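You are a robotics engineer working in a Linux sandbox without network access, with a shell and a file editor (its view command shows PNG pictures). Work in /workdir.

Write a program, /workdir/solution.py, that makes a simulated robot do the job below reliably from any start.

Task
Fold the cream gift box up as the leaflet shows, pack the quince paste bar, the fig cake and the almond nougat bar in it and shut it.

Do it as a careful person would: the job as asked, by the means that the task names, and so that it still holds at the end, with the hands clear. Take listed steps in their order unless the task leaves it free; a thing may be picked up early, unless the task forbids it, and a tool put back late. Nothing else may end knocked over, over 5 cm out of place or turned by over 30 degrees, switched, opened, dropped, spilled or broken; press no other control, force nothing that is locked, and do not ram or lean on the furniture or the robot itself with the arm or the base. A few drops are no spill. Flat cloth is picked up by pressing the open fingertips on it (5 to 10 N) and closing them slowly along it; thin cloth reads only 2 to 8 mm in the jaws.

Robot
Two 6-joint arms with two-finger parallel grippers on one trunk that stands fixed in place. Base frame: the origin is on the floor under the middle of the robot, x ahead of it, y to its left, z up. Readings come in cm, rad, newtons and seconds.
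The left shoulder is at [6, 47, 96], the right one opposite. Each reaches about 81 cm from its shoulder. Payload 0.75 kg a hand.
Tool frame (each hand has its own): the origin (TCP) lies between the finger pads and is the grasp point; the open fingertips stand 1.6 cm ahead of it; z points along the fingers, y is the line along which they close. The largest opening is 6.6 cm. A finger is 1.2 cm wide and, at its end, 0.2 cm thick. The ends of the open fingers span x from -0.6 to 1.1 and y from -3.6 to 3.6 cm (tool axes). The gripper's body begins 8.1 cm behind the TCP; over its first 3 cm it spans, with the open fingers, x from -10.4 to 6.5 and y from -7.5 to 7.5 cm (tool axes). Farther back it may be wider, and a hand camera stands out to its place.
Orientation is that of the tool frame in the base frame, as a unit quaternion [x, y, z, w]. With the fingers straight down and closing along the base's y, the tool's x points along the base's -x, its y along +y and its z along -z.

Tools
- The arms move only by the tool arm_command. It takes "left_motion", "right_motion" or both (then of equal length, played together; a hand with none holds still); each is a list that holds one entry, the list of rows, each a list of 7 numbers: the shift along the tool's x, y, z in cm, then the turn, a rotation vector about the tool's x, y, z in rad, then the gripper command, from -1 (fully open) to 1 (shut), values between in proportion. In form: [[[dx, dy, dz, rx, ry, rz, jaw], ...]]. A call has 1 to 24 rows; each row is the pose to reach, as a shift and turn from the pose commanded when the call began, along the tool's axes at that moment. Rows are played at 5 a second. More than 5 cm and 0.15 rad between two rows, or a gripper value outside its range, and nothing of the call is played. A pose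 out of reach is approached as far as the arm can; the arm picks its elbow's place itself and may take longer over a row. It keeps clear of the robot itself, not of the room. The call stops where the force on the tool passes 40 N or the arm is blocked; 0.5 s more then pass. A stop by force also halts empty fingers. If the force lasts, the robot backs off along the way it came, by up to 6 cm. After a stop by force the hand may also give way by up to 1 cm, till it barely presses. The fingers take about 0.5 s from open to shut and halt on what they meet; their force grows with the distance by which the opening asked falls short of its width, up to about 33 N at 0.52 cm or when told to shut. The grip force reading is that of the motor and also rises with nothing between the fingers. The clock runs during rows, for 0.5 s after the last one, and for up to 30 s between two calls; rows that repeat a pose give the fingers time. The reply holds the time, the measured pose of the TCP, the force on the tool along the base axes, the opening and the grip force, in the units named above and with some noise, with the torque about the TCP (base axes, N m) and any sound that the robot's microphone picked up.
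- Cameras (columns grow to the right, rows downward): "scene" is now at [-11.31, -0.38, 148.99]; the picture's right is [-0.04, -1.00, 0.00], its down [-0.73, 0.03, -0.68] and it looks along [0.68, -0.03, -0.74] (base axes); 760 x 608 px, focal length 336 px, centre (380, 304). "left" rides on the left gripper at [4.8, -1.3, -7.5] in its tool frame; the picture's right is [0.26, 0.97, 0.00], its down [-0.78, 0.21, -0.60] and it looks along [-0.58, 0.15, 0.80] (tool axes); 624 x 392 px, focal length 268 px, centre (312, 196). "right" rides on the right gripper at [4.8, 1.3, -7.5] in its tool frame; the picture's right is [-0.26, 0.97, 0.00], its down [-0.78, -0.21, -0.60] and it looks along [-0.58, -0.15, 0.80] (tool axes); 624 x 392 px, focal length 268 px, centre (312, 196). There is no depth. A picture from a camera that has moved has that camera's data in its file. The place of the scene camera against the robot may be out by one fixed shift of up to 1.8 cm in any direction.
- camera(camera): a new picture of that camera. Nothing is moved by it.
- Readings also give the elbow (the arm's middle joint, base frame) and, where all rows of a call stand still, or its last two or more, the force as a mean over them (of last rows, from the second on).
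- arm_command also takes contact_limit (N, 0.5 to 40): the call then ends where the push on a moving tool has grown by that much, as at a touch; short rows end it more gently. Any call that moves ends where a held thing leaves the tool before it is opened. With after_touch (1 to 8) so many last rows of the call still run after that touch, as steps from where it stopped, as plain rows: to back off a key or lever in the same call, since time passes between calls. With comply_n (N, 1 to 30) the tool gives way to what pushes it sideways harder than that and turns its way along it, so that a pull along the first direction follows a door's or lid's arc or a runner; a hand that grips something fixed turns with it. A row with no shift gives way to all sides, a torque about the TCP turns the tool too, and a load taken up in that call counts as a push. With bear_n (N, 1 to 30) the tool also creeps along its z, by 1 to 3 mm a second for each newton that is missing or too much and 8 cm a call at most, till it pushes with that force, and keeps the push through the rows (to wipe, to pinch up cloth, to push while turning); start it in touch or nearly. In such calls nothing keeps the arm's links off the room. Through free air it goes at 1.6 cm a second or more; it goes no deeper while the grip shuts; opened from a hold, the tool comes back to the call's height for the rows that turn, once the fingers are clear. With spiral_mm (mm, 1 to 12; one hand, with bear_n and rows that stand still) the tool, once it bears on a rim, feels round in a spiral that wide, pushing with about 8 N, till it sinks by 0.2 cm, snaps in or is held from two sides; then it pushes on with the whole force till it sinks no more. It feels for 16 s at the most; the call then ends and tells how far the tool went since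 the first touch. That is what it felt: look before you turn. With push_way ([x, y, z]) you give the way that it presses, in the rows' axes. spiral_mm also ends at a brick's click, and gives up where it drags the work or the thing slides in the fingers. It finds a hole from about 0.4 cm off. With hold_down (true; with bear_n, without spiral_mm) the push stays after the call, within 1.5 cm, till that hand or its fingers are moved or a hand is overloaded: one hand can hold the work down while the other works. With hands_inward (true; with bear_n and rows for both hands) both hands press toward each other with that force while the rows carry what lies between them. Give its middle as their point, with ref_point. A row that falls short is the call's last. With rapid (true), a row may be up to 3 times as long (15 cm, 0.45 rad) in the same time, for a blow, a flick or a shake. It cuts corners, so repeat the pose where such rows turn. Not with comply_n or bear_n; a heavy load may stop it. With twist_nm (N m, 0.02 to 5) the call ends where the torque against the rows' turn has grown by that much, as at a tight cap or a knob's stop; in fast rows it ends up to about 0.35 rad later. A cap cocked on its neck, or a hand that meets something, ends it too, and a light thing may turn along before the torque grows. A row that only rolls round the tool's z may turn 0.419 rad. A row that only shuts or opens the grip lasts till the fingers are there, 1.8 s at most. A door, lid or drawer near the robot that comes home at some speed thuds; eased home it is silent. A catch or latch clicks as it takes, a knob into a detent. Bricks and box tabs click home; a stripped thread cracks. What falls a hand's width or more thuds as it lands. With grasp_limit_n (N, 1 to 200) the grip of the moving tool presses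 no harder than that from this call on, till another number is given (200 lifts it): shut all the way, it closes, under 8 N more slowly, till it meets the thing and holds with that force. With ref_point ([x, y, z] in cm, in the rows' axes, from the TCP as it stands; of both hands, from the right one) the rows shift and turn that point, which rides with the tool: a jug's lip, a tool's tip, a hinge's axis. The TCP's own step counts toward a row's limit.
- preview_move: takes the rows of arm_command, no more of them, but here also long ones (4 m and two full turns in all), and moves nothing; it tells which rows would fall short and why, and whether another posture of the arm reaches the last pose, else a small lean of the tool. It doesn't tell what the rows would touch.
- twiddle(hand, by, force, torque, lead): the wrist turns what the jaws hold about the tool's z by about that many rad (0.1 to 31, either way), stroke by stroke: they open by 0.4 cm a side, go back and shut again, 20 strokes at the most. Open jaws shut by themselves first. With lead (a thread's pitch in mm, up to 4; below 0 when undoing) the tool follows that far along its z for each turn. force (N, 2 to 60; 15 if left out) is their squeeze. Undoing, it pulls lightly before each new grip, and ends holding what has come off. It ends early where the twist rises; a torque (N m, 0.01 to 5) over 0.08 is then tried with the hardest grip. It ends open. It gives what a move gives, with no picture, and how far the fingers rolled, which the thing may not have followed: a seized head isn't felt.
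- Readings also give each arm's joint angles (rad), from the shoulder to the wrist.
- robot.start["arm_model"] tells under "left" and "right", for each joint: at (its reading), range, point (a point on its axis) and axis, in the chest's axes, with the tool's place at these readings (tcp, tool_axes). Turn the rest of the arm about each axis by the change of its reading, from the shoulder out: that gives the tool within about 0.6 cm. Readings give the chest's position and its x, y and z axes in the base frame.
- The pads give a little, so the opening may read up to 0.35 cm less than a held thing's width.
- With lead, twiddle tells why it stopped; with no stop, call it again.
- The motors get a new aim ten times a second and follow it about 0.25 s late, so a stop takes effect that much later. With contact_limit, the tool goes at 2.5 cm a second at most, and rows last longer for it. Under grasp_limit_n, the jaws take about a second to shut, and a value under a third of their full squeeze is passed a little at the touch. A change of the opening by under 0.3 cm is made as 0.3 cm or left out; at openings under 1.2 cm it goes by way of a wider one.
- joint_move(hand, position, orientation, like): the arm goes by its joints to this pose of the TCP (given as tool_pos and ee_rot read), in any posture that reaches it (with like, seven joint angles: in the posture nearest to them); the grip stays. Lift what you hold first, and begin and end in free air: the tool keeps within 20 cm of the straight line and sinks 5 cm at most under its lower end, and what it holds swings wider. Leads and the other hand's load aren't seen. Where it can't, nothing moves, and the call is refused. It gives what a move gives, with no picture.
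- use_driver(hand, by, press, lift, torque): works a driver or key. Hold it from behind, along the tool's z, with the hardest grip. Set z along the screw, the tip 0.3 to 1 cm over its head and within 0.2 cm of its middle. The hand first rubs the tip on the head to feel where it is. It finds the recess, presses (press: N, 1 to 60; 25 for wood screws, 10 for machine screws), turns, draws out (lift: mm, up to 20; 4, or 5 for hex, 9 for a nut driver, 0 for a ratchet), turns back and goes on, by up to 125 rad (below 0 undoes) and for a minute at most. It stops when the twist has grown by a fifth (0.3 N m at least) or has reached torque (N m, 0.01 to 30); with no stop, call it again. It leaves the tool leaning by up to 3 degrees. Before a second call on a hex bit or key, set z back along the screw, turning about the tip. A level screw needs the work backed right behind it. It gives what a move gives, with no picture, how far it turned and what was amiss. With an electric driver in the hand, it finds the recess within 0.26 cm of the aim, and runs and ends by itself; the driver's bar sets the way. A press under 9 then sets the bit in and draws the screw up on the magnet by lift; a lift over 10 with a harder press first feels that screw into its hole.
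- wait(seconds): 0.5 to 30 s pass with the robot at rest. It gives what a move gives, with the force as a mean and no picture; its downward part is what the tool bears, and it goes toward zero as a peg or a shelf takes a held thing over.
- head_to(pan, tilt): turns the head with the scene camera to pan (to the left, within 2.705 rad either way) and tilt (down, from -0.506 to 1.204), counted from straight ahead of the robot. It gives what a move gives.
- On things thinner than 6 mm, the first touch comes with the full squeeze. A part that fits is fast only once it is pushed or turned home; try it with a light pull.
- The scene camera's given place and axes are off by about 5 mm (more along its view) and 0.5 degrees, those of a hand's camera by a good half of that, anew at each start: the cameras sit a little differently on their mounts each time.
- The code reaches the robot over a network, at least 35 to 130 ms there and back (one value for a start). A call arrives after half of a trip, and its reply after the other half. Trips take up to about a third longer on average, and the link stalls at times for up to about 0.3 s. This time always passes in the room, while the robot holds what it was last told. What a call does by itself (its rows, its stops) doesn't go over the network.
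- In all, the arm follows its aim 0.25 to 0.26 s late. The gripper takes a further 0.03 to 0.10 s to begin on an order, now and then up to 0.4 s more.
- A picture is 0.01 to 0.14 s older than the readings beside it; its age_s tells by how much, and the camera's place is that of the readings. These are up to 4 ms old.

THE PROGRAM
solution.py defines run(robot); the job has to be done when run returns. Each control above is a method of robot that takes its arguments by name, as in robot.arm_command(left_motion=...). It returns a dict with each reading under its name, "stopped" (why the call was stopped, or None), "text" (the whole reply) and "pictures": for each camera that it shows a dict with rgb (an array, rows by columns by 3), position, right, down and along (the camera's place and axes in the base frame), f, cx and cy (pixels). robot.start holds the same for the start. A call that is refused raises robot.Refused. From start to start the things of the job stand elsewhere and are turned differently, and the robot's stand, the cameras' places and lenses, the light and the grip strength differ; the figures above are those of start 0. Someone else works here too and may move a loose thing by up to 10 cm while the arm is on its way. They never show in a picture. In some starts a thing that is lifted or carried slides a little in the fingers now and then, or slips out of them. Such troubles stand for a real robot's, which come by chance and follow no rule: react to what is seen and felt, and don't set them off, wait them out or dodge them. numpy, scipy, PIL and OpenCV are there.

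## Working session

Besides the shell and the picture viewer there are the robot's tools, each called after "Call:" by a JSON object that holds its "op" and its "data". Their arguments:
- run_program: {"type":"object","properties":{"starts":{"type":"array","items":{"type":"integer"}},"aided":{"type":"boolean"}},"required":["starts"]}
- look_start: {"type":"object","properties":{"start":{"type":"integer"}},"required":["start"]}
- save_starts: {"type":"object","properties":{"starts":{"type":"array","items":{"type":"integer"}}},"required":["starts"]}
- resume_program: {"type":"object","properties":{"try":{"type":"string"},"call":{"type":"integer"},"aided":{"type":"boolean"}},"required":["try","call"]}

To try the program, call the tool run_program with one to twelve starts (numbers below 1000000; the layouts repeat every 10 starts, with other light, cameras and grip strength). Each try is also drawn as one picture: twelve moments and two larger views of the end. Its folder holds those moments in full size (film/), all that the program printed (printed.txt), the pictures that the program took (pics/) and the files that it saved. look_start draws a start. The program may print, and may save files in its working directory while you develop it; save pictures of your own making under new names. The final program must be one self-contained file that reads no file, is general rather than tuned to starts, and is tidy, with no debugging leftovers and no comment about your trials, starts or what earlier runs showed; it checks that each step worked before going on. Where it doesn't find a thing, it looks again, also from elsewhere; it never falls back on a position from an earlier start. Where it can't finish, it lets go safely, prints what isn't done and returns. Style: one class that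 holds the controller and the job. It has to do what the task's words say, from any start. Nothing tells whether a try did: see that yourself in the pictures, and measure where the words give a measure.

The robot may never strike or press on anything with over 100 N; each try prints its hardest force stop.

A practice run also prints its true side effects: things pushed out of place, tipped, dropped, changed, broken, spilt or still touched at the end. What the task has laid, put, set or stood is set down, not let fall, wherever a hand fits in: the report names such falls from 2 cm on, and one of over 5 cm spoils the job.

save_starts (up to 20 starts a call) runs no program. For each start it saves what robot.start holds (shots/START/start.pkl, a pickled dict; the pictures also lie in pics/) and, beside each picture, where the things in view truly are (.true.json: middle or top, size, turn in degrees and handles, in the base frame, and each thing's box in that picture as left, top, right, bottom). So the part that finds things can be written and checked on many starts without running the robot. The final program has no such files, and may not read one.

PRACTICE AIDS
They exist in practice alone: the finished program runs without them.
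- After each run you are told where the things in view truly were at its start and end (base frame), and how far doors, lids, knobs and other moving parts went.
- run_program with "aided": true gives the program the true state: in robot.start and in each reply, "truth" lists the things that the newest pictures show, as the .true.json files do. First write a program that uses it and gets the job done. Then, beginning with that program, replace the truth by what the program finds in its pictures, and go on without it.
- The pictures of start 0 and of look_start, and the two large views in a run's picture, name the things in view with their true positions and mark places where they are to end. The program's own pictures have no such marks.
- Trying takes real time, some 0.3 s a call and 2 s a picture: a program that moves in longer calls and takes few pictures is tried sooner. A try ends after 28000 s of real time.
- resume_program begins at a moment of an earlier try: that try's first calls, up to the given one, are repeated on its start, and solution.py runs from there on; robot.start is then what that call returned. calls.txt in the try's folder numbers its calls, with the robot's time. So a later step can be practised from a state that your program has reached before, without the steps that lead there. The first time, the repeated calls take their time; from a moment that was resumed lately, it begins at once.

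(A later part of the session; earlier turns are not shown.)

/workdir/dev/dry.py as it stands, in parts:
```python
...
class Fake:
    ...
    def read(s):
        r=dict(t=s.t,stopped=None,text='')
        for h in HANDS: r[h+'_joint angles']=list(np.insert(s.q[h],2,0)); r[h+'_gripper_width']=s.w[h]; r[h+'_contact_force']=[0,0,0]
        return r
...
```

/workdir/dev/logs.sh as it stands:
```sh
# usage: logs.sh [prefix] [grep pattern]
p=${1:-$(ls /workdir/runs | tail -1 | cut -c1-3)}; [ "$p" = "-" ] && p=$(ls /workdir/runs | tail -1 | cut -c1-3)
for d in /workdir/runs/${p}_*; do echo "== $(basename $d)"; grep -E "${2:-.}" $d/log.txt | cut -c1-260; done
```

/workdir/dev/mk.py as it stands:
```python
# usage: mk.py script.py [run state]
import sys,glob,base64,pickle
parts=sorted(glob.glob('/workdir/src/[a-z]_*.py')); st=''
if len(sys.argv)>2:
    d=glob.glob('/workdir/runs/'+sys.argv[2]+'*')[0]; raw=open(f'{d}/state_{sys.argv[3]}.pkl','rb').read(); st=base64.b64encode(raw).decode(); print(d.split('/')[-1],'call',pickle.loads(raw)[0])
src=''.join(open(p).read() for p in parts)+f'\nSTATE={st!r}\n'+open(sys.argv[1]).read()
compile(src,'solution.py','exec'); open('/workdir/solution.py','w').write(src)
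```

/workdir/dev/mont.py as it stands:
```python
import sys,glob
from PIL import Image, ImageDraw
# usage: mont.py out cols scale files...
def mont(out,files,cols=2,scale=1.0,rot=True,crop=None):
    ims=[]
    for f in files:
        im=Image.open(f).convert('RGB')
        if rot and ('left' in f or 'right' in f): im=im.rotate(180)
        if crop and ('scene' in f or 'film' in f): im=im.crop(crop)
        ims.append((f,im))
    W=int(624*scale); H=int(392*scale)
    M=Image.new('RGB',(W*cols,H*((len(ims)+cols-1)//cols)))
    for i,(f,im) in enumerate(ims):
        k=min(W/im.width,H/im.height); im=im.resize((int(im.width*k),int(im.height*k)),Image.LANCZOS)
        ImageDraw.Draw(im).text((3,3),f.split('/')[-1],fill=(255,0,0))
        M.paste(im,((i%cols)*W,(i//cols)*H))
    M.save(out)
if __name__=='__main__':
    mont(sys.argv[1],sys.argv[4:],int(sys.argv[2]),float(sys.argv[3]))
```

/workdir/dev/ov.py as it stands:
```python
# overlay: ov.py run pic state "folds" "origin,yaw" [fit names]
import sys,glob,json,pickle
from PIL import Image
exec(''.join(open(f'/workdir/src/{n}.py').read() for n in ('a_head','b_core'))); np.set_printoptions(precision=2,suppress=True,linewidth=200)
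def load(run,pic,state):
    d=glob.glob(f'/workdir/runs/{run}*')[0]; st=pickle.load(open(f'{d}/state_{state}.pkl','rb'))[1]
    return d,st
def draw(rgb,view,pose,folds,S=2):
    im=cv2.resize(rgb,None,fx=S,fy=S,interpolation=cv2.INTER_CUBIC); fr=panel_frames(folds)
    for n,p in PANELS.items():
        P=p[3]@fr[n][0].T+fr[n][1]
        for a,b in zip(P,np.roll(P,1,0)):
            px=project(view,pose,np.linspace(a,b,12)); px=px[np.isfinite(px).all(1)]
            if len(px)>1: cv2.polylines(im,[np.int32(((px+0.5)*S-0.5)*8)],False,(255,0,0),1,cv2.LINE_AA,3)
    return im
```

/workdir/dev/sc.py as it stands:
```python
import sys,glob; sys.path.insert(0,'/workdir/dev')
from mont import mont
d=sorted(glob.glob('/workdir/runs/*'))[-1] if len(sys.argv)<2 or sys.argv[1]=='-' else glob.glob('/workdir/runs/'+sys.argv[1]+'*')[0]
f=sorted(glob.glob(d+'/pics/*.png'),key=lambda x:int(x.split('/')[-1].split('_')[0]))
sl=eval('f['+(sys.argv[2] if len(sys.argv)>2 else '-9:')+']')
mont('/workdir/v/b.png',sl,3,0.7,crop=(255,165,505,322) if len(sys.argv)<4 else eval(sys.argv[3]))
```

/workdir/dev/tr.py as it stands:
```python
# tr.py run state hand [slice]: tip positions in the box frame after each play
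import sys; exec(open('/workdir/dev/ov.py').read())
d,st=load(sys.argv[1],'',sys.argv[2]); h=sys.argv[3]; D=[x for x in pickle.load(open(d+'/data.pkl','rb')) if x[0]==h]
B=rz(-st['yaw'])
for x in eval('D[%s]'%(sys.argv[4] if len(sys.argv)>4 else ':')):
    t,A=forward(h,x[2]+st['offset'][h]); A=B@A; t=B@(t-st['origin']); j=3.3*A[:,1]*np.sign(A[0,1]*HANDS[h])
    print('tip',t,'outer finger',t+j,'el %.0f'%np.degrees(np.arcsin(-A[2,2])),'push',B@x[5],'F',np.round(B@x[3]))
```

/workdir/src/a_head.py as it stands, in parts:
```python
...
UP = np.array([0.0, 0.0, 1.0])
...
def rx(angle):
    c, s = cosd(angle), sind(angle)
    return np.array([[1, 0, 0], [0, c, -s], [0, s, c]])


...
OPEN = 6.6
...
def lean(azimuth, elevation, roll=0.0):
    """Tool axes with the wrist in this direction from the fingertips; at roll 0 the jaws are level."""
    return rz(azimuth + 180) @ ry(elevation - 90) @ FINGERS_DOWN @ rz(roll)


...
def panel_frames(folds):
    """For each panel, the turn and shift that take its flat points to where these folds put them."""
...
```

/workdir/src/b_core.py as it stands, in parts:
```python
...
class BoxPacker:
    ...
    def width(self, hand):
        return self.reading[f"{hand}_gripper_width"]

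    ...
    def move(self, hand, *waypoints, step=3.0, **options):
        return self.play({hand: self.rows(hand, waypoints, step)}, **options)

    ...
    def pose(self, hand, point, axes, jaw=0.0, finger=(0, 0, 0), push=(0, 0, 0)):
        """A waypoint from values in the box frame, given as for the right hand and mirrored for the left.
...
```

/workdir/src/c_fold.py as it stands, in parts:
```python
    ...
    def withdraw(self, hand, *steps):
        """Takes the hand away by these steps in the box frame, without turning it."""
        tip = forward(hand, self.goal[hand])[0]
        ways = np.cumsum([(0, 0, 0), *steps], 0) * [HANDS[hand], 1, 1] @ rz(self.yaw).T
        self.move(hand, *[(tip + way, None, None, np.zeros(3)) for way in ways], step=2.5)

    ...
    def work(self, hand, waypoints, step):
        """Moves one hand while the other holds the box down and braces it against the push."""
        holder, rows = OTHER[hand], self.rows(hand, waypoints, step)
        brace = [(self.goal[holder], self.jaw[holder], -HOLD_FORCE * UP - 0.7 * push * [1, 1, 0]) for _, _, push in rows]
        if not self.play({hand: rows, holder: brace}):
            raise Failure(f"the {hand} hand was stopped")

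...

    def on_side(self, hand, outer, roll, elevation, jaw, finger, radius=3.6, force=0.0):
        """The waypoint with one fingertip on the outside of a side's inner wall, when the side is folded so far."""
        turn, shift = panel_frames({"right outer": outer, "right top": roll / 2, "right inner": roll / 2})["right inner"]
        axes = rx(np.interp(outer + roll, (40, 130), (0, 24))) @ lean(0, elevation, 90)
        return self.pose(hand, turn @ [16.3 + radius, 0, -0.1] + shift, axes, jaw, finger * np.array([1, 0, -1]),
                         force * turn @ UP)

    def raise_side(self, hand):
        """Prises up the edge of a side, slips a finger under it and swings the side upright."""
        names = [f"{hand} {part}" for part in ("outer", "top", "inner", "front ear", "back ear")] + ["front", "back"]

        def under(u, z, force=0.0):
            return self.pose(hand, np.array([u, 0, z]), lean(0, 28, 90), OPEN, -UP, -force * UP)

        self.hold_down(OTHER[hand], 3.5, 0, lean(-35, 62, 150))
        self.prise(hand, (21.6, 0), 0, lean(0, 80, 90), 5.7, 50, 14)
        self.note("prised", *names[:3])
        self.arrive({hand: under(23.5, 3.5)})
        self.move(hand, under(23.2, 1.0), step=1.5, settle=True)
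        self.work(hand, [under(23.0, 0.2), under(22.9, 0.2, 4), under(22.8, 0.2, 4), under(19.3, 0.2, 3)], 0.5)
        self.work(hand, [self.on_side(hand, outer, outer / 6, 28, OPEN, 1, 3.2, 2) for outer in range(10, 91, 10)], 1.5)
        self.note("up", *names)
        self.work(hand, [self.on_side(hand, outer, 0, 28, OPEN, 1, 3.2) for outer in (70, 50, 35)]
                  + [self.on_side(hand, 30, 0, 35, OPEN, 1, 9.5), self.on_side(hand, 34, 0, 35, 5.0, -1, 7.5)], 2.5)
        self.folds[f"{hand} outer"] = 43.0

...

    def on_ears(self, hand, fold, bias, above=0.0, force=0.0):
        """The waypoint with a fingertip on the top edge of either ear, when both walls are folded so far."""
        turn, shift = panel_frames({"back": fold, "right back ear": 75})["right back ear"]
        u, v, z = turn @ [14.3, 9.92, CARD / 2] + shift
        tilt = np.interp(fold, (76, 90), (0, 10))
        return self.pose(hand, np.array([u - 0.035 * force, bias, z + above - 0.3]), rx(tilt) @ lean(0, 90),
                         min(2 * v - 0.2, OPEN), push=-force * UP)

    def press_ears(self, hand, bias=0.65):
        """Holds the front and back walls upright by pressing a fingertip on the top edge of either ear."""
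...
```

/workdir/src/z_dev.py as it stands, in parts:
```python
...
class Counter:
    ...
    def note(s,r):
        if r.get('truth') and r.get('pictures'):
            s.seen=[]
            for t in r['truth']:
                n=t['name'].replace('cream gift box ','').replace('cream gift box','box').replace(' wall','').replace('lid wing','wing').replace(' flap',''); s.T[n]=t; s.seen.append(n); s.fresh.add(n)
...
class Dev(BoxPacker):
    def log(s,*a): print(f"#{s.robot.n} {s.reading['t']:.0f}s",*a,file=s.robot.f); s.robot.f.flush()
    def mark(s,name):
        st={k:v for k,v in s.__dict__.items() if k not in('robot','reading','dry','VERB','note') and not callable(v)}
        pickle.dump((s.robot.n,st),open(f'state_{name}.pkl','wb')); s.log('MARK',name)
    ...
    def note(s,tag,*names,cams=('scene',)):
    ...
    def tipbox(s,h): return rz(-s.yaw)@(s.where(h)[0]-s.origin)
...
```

```bash
cd /workdir && python3 - <<'E'
p='src/c_fold.py'; s=open(p).read()
old=s[s.index("    def on_side"):s.index("    def raise_side")]
new='''    def on_side(self, hand, folds, elevation, jaw, finger, radius, force=0.0, drag=0.0):
        """The waypoint with one fingertip on the outside of a side's inner wall, at these folds of its three creases."""
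        turn, shift = panel_frames(dict(zip(("right outer", "right top", "right inner"), folds)))["right inner"]
        axes = rx(np.interp(sum(folds), (40, 130), (0, 24))) @ lean(0, elevation, 90)
        return self.pose(hand, turn @ [16.3 + radius, 0, -0.1] + shift, axes, jaw, finger * np.array([1, 0, -1]),
                         turn @ [drag, 0, force])

'''
s=s.replace(old,new)
old=s[s.index("        self.work(hand, [self.on_side(hand, outer, outer / 6, 28"):s.index("    def on_ears")]
new='''        self.work(hand, [self.on_side(hand, (outer, outer / 12, outer / 12), 28, OPEN, 1, 3.2, 2) for outer in range(10, 91, 10)], 1.5)
        self.note("up", *names)
        self.work(hand, [self.on_side(hand, (outer, 0, 0), 28, OPEN, 1, 3.2) for outer in (70, 50, 35)]
                  + [self.on_side(hand, (30, 0, 0), 35, OPEN, 1, 9.5), self.on_side(hand, (34, 0, 0), 35, 5.0, -1, 7.5)], 2.5)
        self.folds[f"{hand} outer"] = 43.0

    def roll_side(self, hand):
        """Pushes a side upright with one finger and bends its inner wall level."""
        names = [f"{hand} {part}" for part in ("outer", "top", "inner", "front ear", "back ear")] + ["front", "back"]
        self.work(hand, [self.on_side(hand, (34, 0, 0), 35, 4.5, -1, 2.6)]
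                  + [self.on_side(hand, (outer, 5, 8), 20 + outer / 3, 4.5, -1, 2.6, 3) for outer in range(45, 91, 15)], 1.5)
        self.work(hand, [self.on_side(hand, (89, 17, inner), 50 + inner / 2, 4.5, -1, 2.0, 9) for inner in range(20, 66, 15)]
                  + [self.on_side(hand, (89, 17, 65), 85, 4.5, -1, 1.8, 8, -1)], 0.6)
        self.folds.update({f"{hand} outer": 89.0, f"{hand} top": 17.0, f"{hand} inner": 65.0,
                           f"{hand} front ear": 89.0, f"{hand} back ear": 89.0})
        self.note("level", *names)

    def lock_side(self, hand):
        """Rolls the inner wall down over the ears and squeezes its tabs home against the other finger."""
        names = [f"{hand} {part}" for part in ("outer", "top", "inner", "front ear", "back ear")] + ["front", "back"]
        for top, inner, jaw, radius, force, drag in ((30, 65, 4.5, 1.8, 10, 6), (50, 65, 4.2, 2.3, 9, 6), (70, 65, 3.6, 2.8, 7, 6),
                                                     (88, 65, 2.8, 3.3, 4, 6), (88, 80, 1.8, 3.8, 2, 6)):
            self.move(hand, self.on_side(hand, (90, top, inner), 90, jaw, -1, radius, force, drag), step=0.3)
            self.note(f"roll {top} {inner}", *names)
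        tip, axes, _, _ = self.on_side(hand, (90, 90, 90), 90, 1.0, -1, 4.0)
        self.move(hand, (tip, axes, 0.0, -8 * UP), hold=4)
        self.note("squeezed %.2f" % self.width(hand), *names)
        self.mark("squeezed")
        self.move(hand, (tip, axes, OPEN, np.zeros(3)), hold=2)
        self.withdraw(hand, (0, 0, 8))
        self.note("released", *names)

'''
s=s.replace(old,new); open(p,'w').write(s)
E
cat > dev/s13.py <<'E'
def script(b):
    b.roll_side('left'); b.mark('level')
    b.withdraw('right',(2,-1,9)); b.note('alone','front','back','left outer','left top','left inner')
    b.press_ears('right'); b.log('tip',b.tipbox('right'),b.width('right')); b.mark('pressed')
    b.lock_side('left'); b.mark('rolled')
    b.withdraw('right',(0,0,8)); b.note('free','front','back','left outer','left top','left inner')
E
python3 dev/mk.py dev/s13.py 043 up && python3 dev/dry.py | cut -c1-150
```

```text
043_start7 call 223
#224 roll_side 12 L.f-|left inner:0.1@5 L.f+|left inner:-0.8@9
#225 roll_side 9 L.f+|left inner:0.8@1
#237 press_ears 3 R.f-|right back ear:0.6@2
#238 press_ears 7 R.f-|right back ear:-0.2@3 R.f+|right front ear:-0.3@3
#242 press_ears 7 R.f-|right back ear:-0.1@1 R.f+|right front ear:0.1@5
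#246 lock_side 2 R.rail|right wing:-0.6@1 R.rail|lid:-0.5@1 R.rail|tuck:-0.3@1 L.f-|left inner:-0.3@1 L.d405|tuck:0.5@1
#250 lock_side 5 R.rail|right wing:-0.6@1 R.rail|lid:-0.5@1 R.rail|tuck:-0.3@1 L.f-|left inner:-0.4@3 L.d405|tuck:0.5@1 L.rail|R.d405:1.7@4
#254 lock_side 5 R.rail|right wing:-0.6@1 R.rail|lid:-0.5@1 L.f-|left inner:-0.7@4 R.rail|tuck:-0.3@1 L.d405|tuck:0.4@4 L.rail|R.d405:1.3@4
#258 lock_side 5 L.f-|left inner:-0.9@3 R.rail|right wing:-0.6@1 R.rail|lid:-0.5@1 R.rail|tuck:-0.3@1 L.f+|left top:0.2@4 L.f+|left outer:0.2@4
#262 lock_side 3 L.f-|left inner:-1.0@1 R.rail|right wing:-0.6@1 R.rail|lid:-0.5@1 R.rail|tuck:-0.3@1 L.f+|left top:-0.1@2 L.f+|left outer:-0.1@2
#266 lock_side 1 L.f-|left inner:-1.1@0 L.f+|left top:-0.7@0 L.f+|left outer:-0.7@0 R.rail|right wing:-0.6@0 R.rail|lid:-0.5@0 L.f+|left inner:-0.5@0
#270 lock_side 2 L.f-|left inner:-1.2@1 R.rail|right wing:-0.6@1 R.rail|lid:-0.5@1 R.rail|tuck:-0.3@1 L.d405|left wing:0.2@1 L.d405|lid:0.4@1
#271 lock_side/withdraw 5 L.f-|left inner:-0.8@1 R.rail|right wing:-0.6@1 R.rail|lid:-0.5@1 R.rail|tuck:-0.3@1 L.d405|tuck:0.4@1
#275 withdraw 9 R.rail|right wing:-0.6@1 R.rail|lid:-0.5@1 R.rail|tuck:-0.5@5 R.f-|right back ear:-0.1@1 R.f+|right front ear:0.1@1
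dry ok, calls 55 time 38
```

Call:
{"op": "resume_program", "data": {"try": "043_start7", "call": 223, "aided": true}}

```text
start 7: the program ran to its end; ended at 425 s after 35 calls; force stops 0; side effects: none; picture: runs/044_start7/film.png
truly, at the start (base frame, cm): cream gift box middle [37.3, -10.1, 74.1], turned -60.0 degrees; quince paste bar middle [36.7, 33.9, 75.0], turned -105.0 degrees; cream gift box inside top [37.6, -9.9, 74.3], turned -60.0 degrees; fig cake middle [46.9, 31.6, 75.0], turned 27.0 degrees; almond nougat bar middle [30.0, -37.5, 75.0], turned -171.0 degrees; cream gift box left inner wall middle [27.8, 6.3, 74.1], turned to 0.0 degrees (shut 90.0, open 0.0); cream gift box left wall top middle [29.3, 3.8, 74.1], turned to 0.0 degrees (shut 90.0, open 0.0); cream gift box left back ear middle [38.2, 4.9, 74.1], turned to 0.0 degrees (shut 90.0, open 0.0); cream gift box front wall middle [30.1, -14.3, 74.1], turned to 0.0 degrees (shut 90.0, open 0.0); cream gift box left outer wall middle [30.8, 1.2, 74.1], turned to -0.0 degrees (shut 90.0, open 0.0); cream gift box right front ear middle [36.4, -25.0, 74.1], turned to -0.0 degrees (shut 90.0, open 0.0); cream gift box left lid wing middle [46.2, 8.0, 74.1], turned to 0.0 degrees (shut 90.0, open 0.0); cream gift box right outer wall middle [43.8, -21.3, 74.1], turned to -0.0 degrees (shut 90.0, open 0.0); cream gift box left front ear middle [23.9, -3.4, 74.1], turned to -0.0 degrees (shut 90.0, open 0.0); cream gift box right wall top middle [45.3, -23.9, 74.1], turned to 0.0 degrees (shut 90.0, open 0.0); cream gift box back wall middle [44.6, -5.8, 74.1], turned to -0.0 degrees (shut 90.0, open 0.0)
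truly, at the end (base frame, cm): cream gift box middle [38.9, 1.0, 74.1], turned -90.0 degrees; quince paste bar middle [36.0, 46.3, 75.0], turned -179.0 degrees; cream gift box inside top [39.3, 1.0, 74.3], turned -90.0 degrees; fig cake middle [48.0, 46.4, 75.0], turned 1.0 degrees; almond nougat bar middle [31.1, -45.7, 75.0], turned -180.0 degrees; cream gift box left inner wall middle [38.9, 12.6, 80.4], turned to 42.3 degrees (shut 90.0, open 0.0); cream gift box left wall top middle [39.0, 14.7, 78.5], turned to 52.3 degrees (shut 90.0, open 0.0); cream gift box left front ear middle [34.7, 11.6, 77.3], turned to 76.4 degrees (shut 90.0, open 0.0); cream gift box left back ear middle [43.2, 11.4, 77.4], turned to 80.8 degrees (shut 90.0, open 0.0); cream gift box left lid wing middle [47.9, 12.0, 84.7], turned to 16.5 degrees (shut 90.0, open 0.0); cream gift box left outer wall middle [39.0, 13.1, 76.2], turned to 49.1 degrees (shut 90.0, open 0.0); cream gift box right lid wing middle [48.3, -10.2, 84.5], turned to -1.4 degrees (shut 90.0, open 0.0); cream gift box right back ear middle [43.1, -9.5, 77.4], turned to 77.7 degrees (shut 90.0, open 0.0); cream gift box right front ear middle [34.5, -9.8, 77.3], turned to 69.1 degrees (shut 90.0, open 0.0); cream gift box lid middle [48.3, 1.0, 84.4], turned to 1.5 degrees (shut 90.0, open 0.0); cream gift box right outer wall middle [38.8, -12.0, 74.2], turned to 1.0 degrees (shut 90.0, open 0.0)
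truly, parts that move: cream gift box left inner wall turns from 90 (shut) to 0 (open) degrees: 0 at the start, -0.1 to 86.2 on the way, 42.3 at the end; cream gift box left wall top turns from 90 (shut) to 0 (open) degrees: 0 at the start, 0 to 98.2 on the way, 52.3 at the end; cream gift box left back ear turns from 90 (shut) to 0 (open) degrees: 0 at the start, 0 to 90 on the way, 80.8 at the end; cream gift box front wall turns from 90 (shut) to 0 (open) degrees: 0 at the start, 0 to 66.8 on the way, 66.7 at the end; cream gift box left outer wall turns from 90 (shut) to 0 (open) degrees: -0 at the start, -0 to 90.5 on the way, 49.1 at the end; cream gift box right front ear turns from 90 (shut) to 0 (open) degrees: -0 at the start, -0 to 78.7 on the way, 69.1 at the end; cream gift box left lid wing turns from 90 (shut) to 0 (open) degrees: 0 at the start, 0 to 18.4 on the way, 16.5 at the end; cream gift box right outer wall turns from 90 (shut) to 0 (open) degrees: -0 at the start, -0 to 5.2 on the way, 1 at the end
```

```bash
cd /workdir && sh dev/logs.sh | tail -42
```

```text
== 044_start7
#228 390s    level Louter:85 Ltop:47 Linner:46 Lfe:88 Lbe:? front:67 back:64 box [38.7, 0.4, 74.1] -90.0 F [-4 -4  6] [ 2 -1 19]
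#228 390s MARK level
#230 392s    alone front:67 back:64 Louter:85 Ltop:46 Linner:47 box [38.7, 0.4, 74.1] -90.0 F [-4 -5  6] [-8  5 -4]
#236 403s    look 210 err [-0.37 -0.53] 0.2 {}
#239 406s    touch front:~64 back:~66 Rfe:79 Rbe:88 box [38.7, 0.4, 74.1] -90.0 F [-1 -1  5] [10 -8 24]
#241 409s    pressed front:~85 back:~83 Rfe:78 Rbe:87 box [38.7, 0.4, 74.1] -90.0 F [-3 -2  4] [-3  2 19]
#241 409s tip [10.42  0.45  4.2 ] 2.86
#241 409s MARK pressed
#243 410s    roll 30 65 Louter:90 Ltop:58 Linner:47 Lfe:90 Lbe:90 front:~86 back:~83 box [38.7, 0.4, 74.1] -90.0 F [-6 -3  4] [-2  3 18]
#245 412s    roll 50 65 Louter:90 Ltop:79 Linner:47 Lfe:90 Lbe:90 front:~86 back:~83 box [38.7, 0.4, 74.1] -90.0 F [-4 -4  4] [-3  2 20]
#247 414s    roll 70 65 Louter:88 Ltop:92 Linner:50 Lfe:89 Lbe:89 front:~86 back:~83 box [38.7, 0.4, 74.1] -90.0 F [-5 -4  3] [-2  2 19]
#249 416s    roll 88 65 Louter:89 Ltop:98 Linner:56 Lfe:90 Lbe:89 front:~87 back:~83 box [38.7, 0.4, 74.1] -90.0 F [-2 -2  4] [-1  2 20]
#251 417s    roll 88 80 Louter:90 Ltop:91 Linner:68 Lfe:90 Lbe:90 front:~87 back:~83 box [38.7, 0.4, 74.1] -90.0 F [-1 -5 18] [-1  3 17]
#253 419s    squeezed 1.78 Louter:90 Ltop:79 Linner:86 Lfe:90 Lbe:90 front:~87 back:~83 box [38.7, 0.4, 74.1] -90.0 F [-5 -6 25] [ 0  1 19]
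#253 419s MARK squeezed
#256 422s    released Louter:57 Ltop:53 Linner:42 Lfe:88 Lbe:86 front:~85 back:~85 box [38.9, 1.0, 75.1] -90.0 tilt 5 F [ 0  0 -4] [ 1  0 19]
#256 422s MARK rolled
#258 424s    free front:~68 back:~68 Louter:49 Ltop:52 Linner:42 box [38.9, 1.0, 74.1] -90.0 F [ 2  0 -5] [-1  0 -5]
```

```bash
cd /workdir && python3 dev/tr.py 044 squeezed left -9:; python3 dev/sc.py - -6: "(290,160,470,273)"; ls runs/044_start7/film
```

```text
tip [-11.01  -0.5    6.09] outer finger [-14.3   -0.35   5.82] el 66 push [ 0.26 -0.   -8.06] F [-5. -4.  6.]
tip [-10.3   -0.59   5.41] outer finger [-13.6   -0.57   5.4 ] el 67 push [  5.11   0.   -10.48] F [-7. -4.  4.]
tip [-9.88 -0.51  4.3 ] outer finger [-13.18  -0.51   4.3 ] el 67 push [  1.63   0.   -10.69] F [-5. -4.  5.]
tip [-9.69 -0.49  3.03] outer finger [-12.99  -0.49   3.07] el 67 push [-0.71 -0.   -9.19] F [-5. -4.  4.]
tip [-9.78 -0.41  2.04] outer finger [-13.08  -0.43   2.09] el 67 push [-0.84  0.   -7.16] F [-3. -3.  4.]
tip [-9.75 -0.31  1.96] outer finger [-13.05  -0.33   1.98] el 66 push [-0.71 -0.   -6.28] F [-1. -6. 18.]
tip [-9.91 -0.3   1.92] outer finger [-13.21  -0.31   1.9 ] el 66 push [ 0.  0. -8.] F [-5. -7. 25.]
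tip [-10.27  -0.16   0.95] outer finger [-13.57  -0.16   0.97] el 66 push [0. 0. 0.] F [-3. -2.  1.]
tip [-10.01   0.28   9.45] outer finger [-13.31   0.3    9.45] el 66 push [0. 0. 0.] F [ 0.  1. -5.]
00_341s.png
01_361s.png
02_390s.png
03_392s.png
04_403s.png
05_410s.png
06_414s.png
07_416s.png
08_417s.png
09_419s.png
10_425s.png
11_425s.png
```

View /workdir/v/b.png

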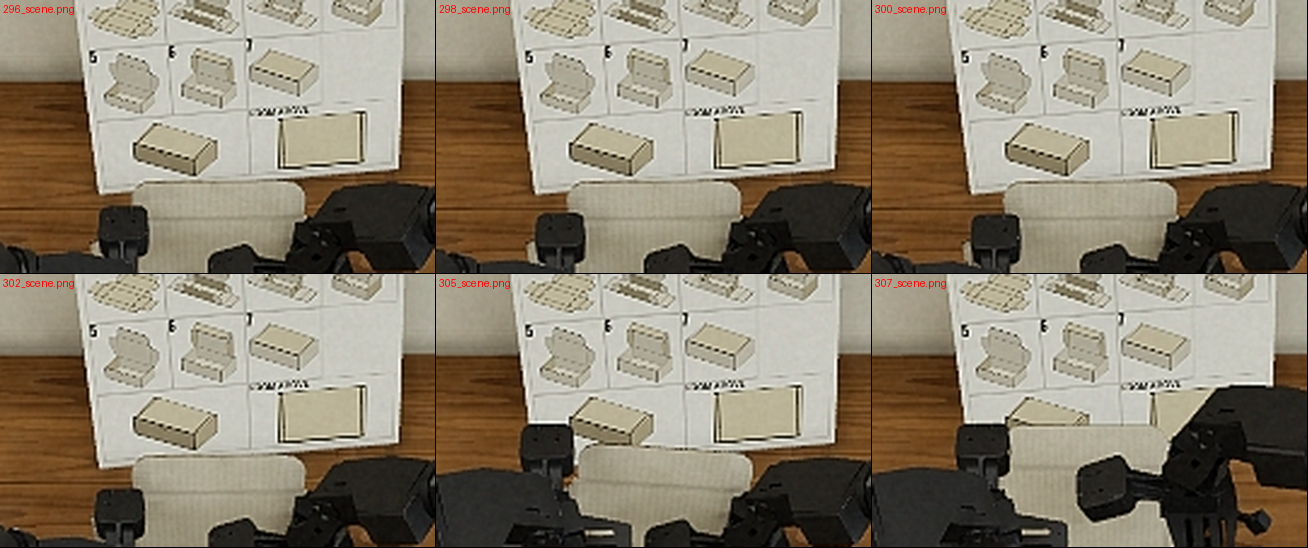

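```bash
cd /workdir && tail -8 runs/040_start7/calls.txt | cut -c1-200; grep -il "click\|sound\|heard" runs/0*/*.txt | head; python3 - <<'E'
import pickle
s=pickle.load(open('/workdir/shots/7/start.pkl','rb')); print(list(s)); print(s['text'][-300:])
from PIL import Image
M=Image.new('RGB',(1280,420))
M.paste(Image.open('/workdir/runs/040_start7/pics/301_scene.png').crop((300,245,420,335)).resize((560,420),Image.LANCZOS),(0,0))
M.paste(Image.open('/workdir/runs/040_start7/film.png').crop((900,860,1140,1000)).resize((720,420),Image.LANCZOS),(560,0))
M.save('/workdir/v/b.png')
E
```

```text
252 414.2 s camera
253 415.5 s arm_command
254 415.6 s camera
255 417.4 s arm_command
256 417.5 s camera
257 418.7 s arm_command
258 420.3 s arm_command
259 420.4 s camera
['stopped', 'text', 't', 'left_tool_pos', 'left_ee_rot', 'left_contact_force', 'left_torque', 'left_gripper_width', 'left_grip_force', 'left_joint angles', 'left_elbow', 'right_tool_pos', 'right_ee_rot', 'right_contact_force', 'right_torque', 'right_gripper_width', 'right_grip_force', 'right_joint angles', 'right_elbow', 'chest position', 'chest axes', 'head pan, tilt', 'pictures', 'arm_model']
.01, -0.01, 0.0]
right_gripper_width: 6.61
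right_grip_force: 0.0
right_joint angles: [0.878, 0.127, 0.0, 1.438, 0.0, 1.59, 0.874]
right_elbow: [12.2, -39.52, 125.01]
chest position: [0.0, 0.0, 96.0]
chest axes: [[1.0, -0.0004, 0.0], [0.0004, 1.0, 0.0], [0.0, 0.0, 1.0]]
head pan, tilt: [0.129, 0.852]
```

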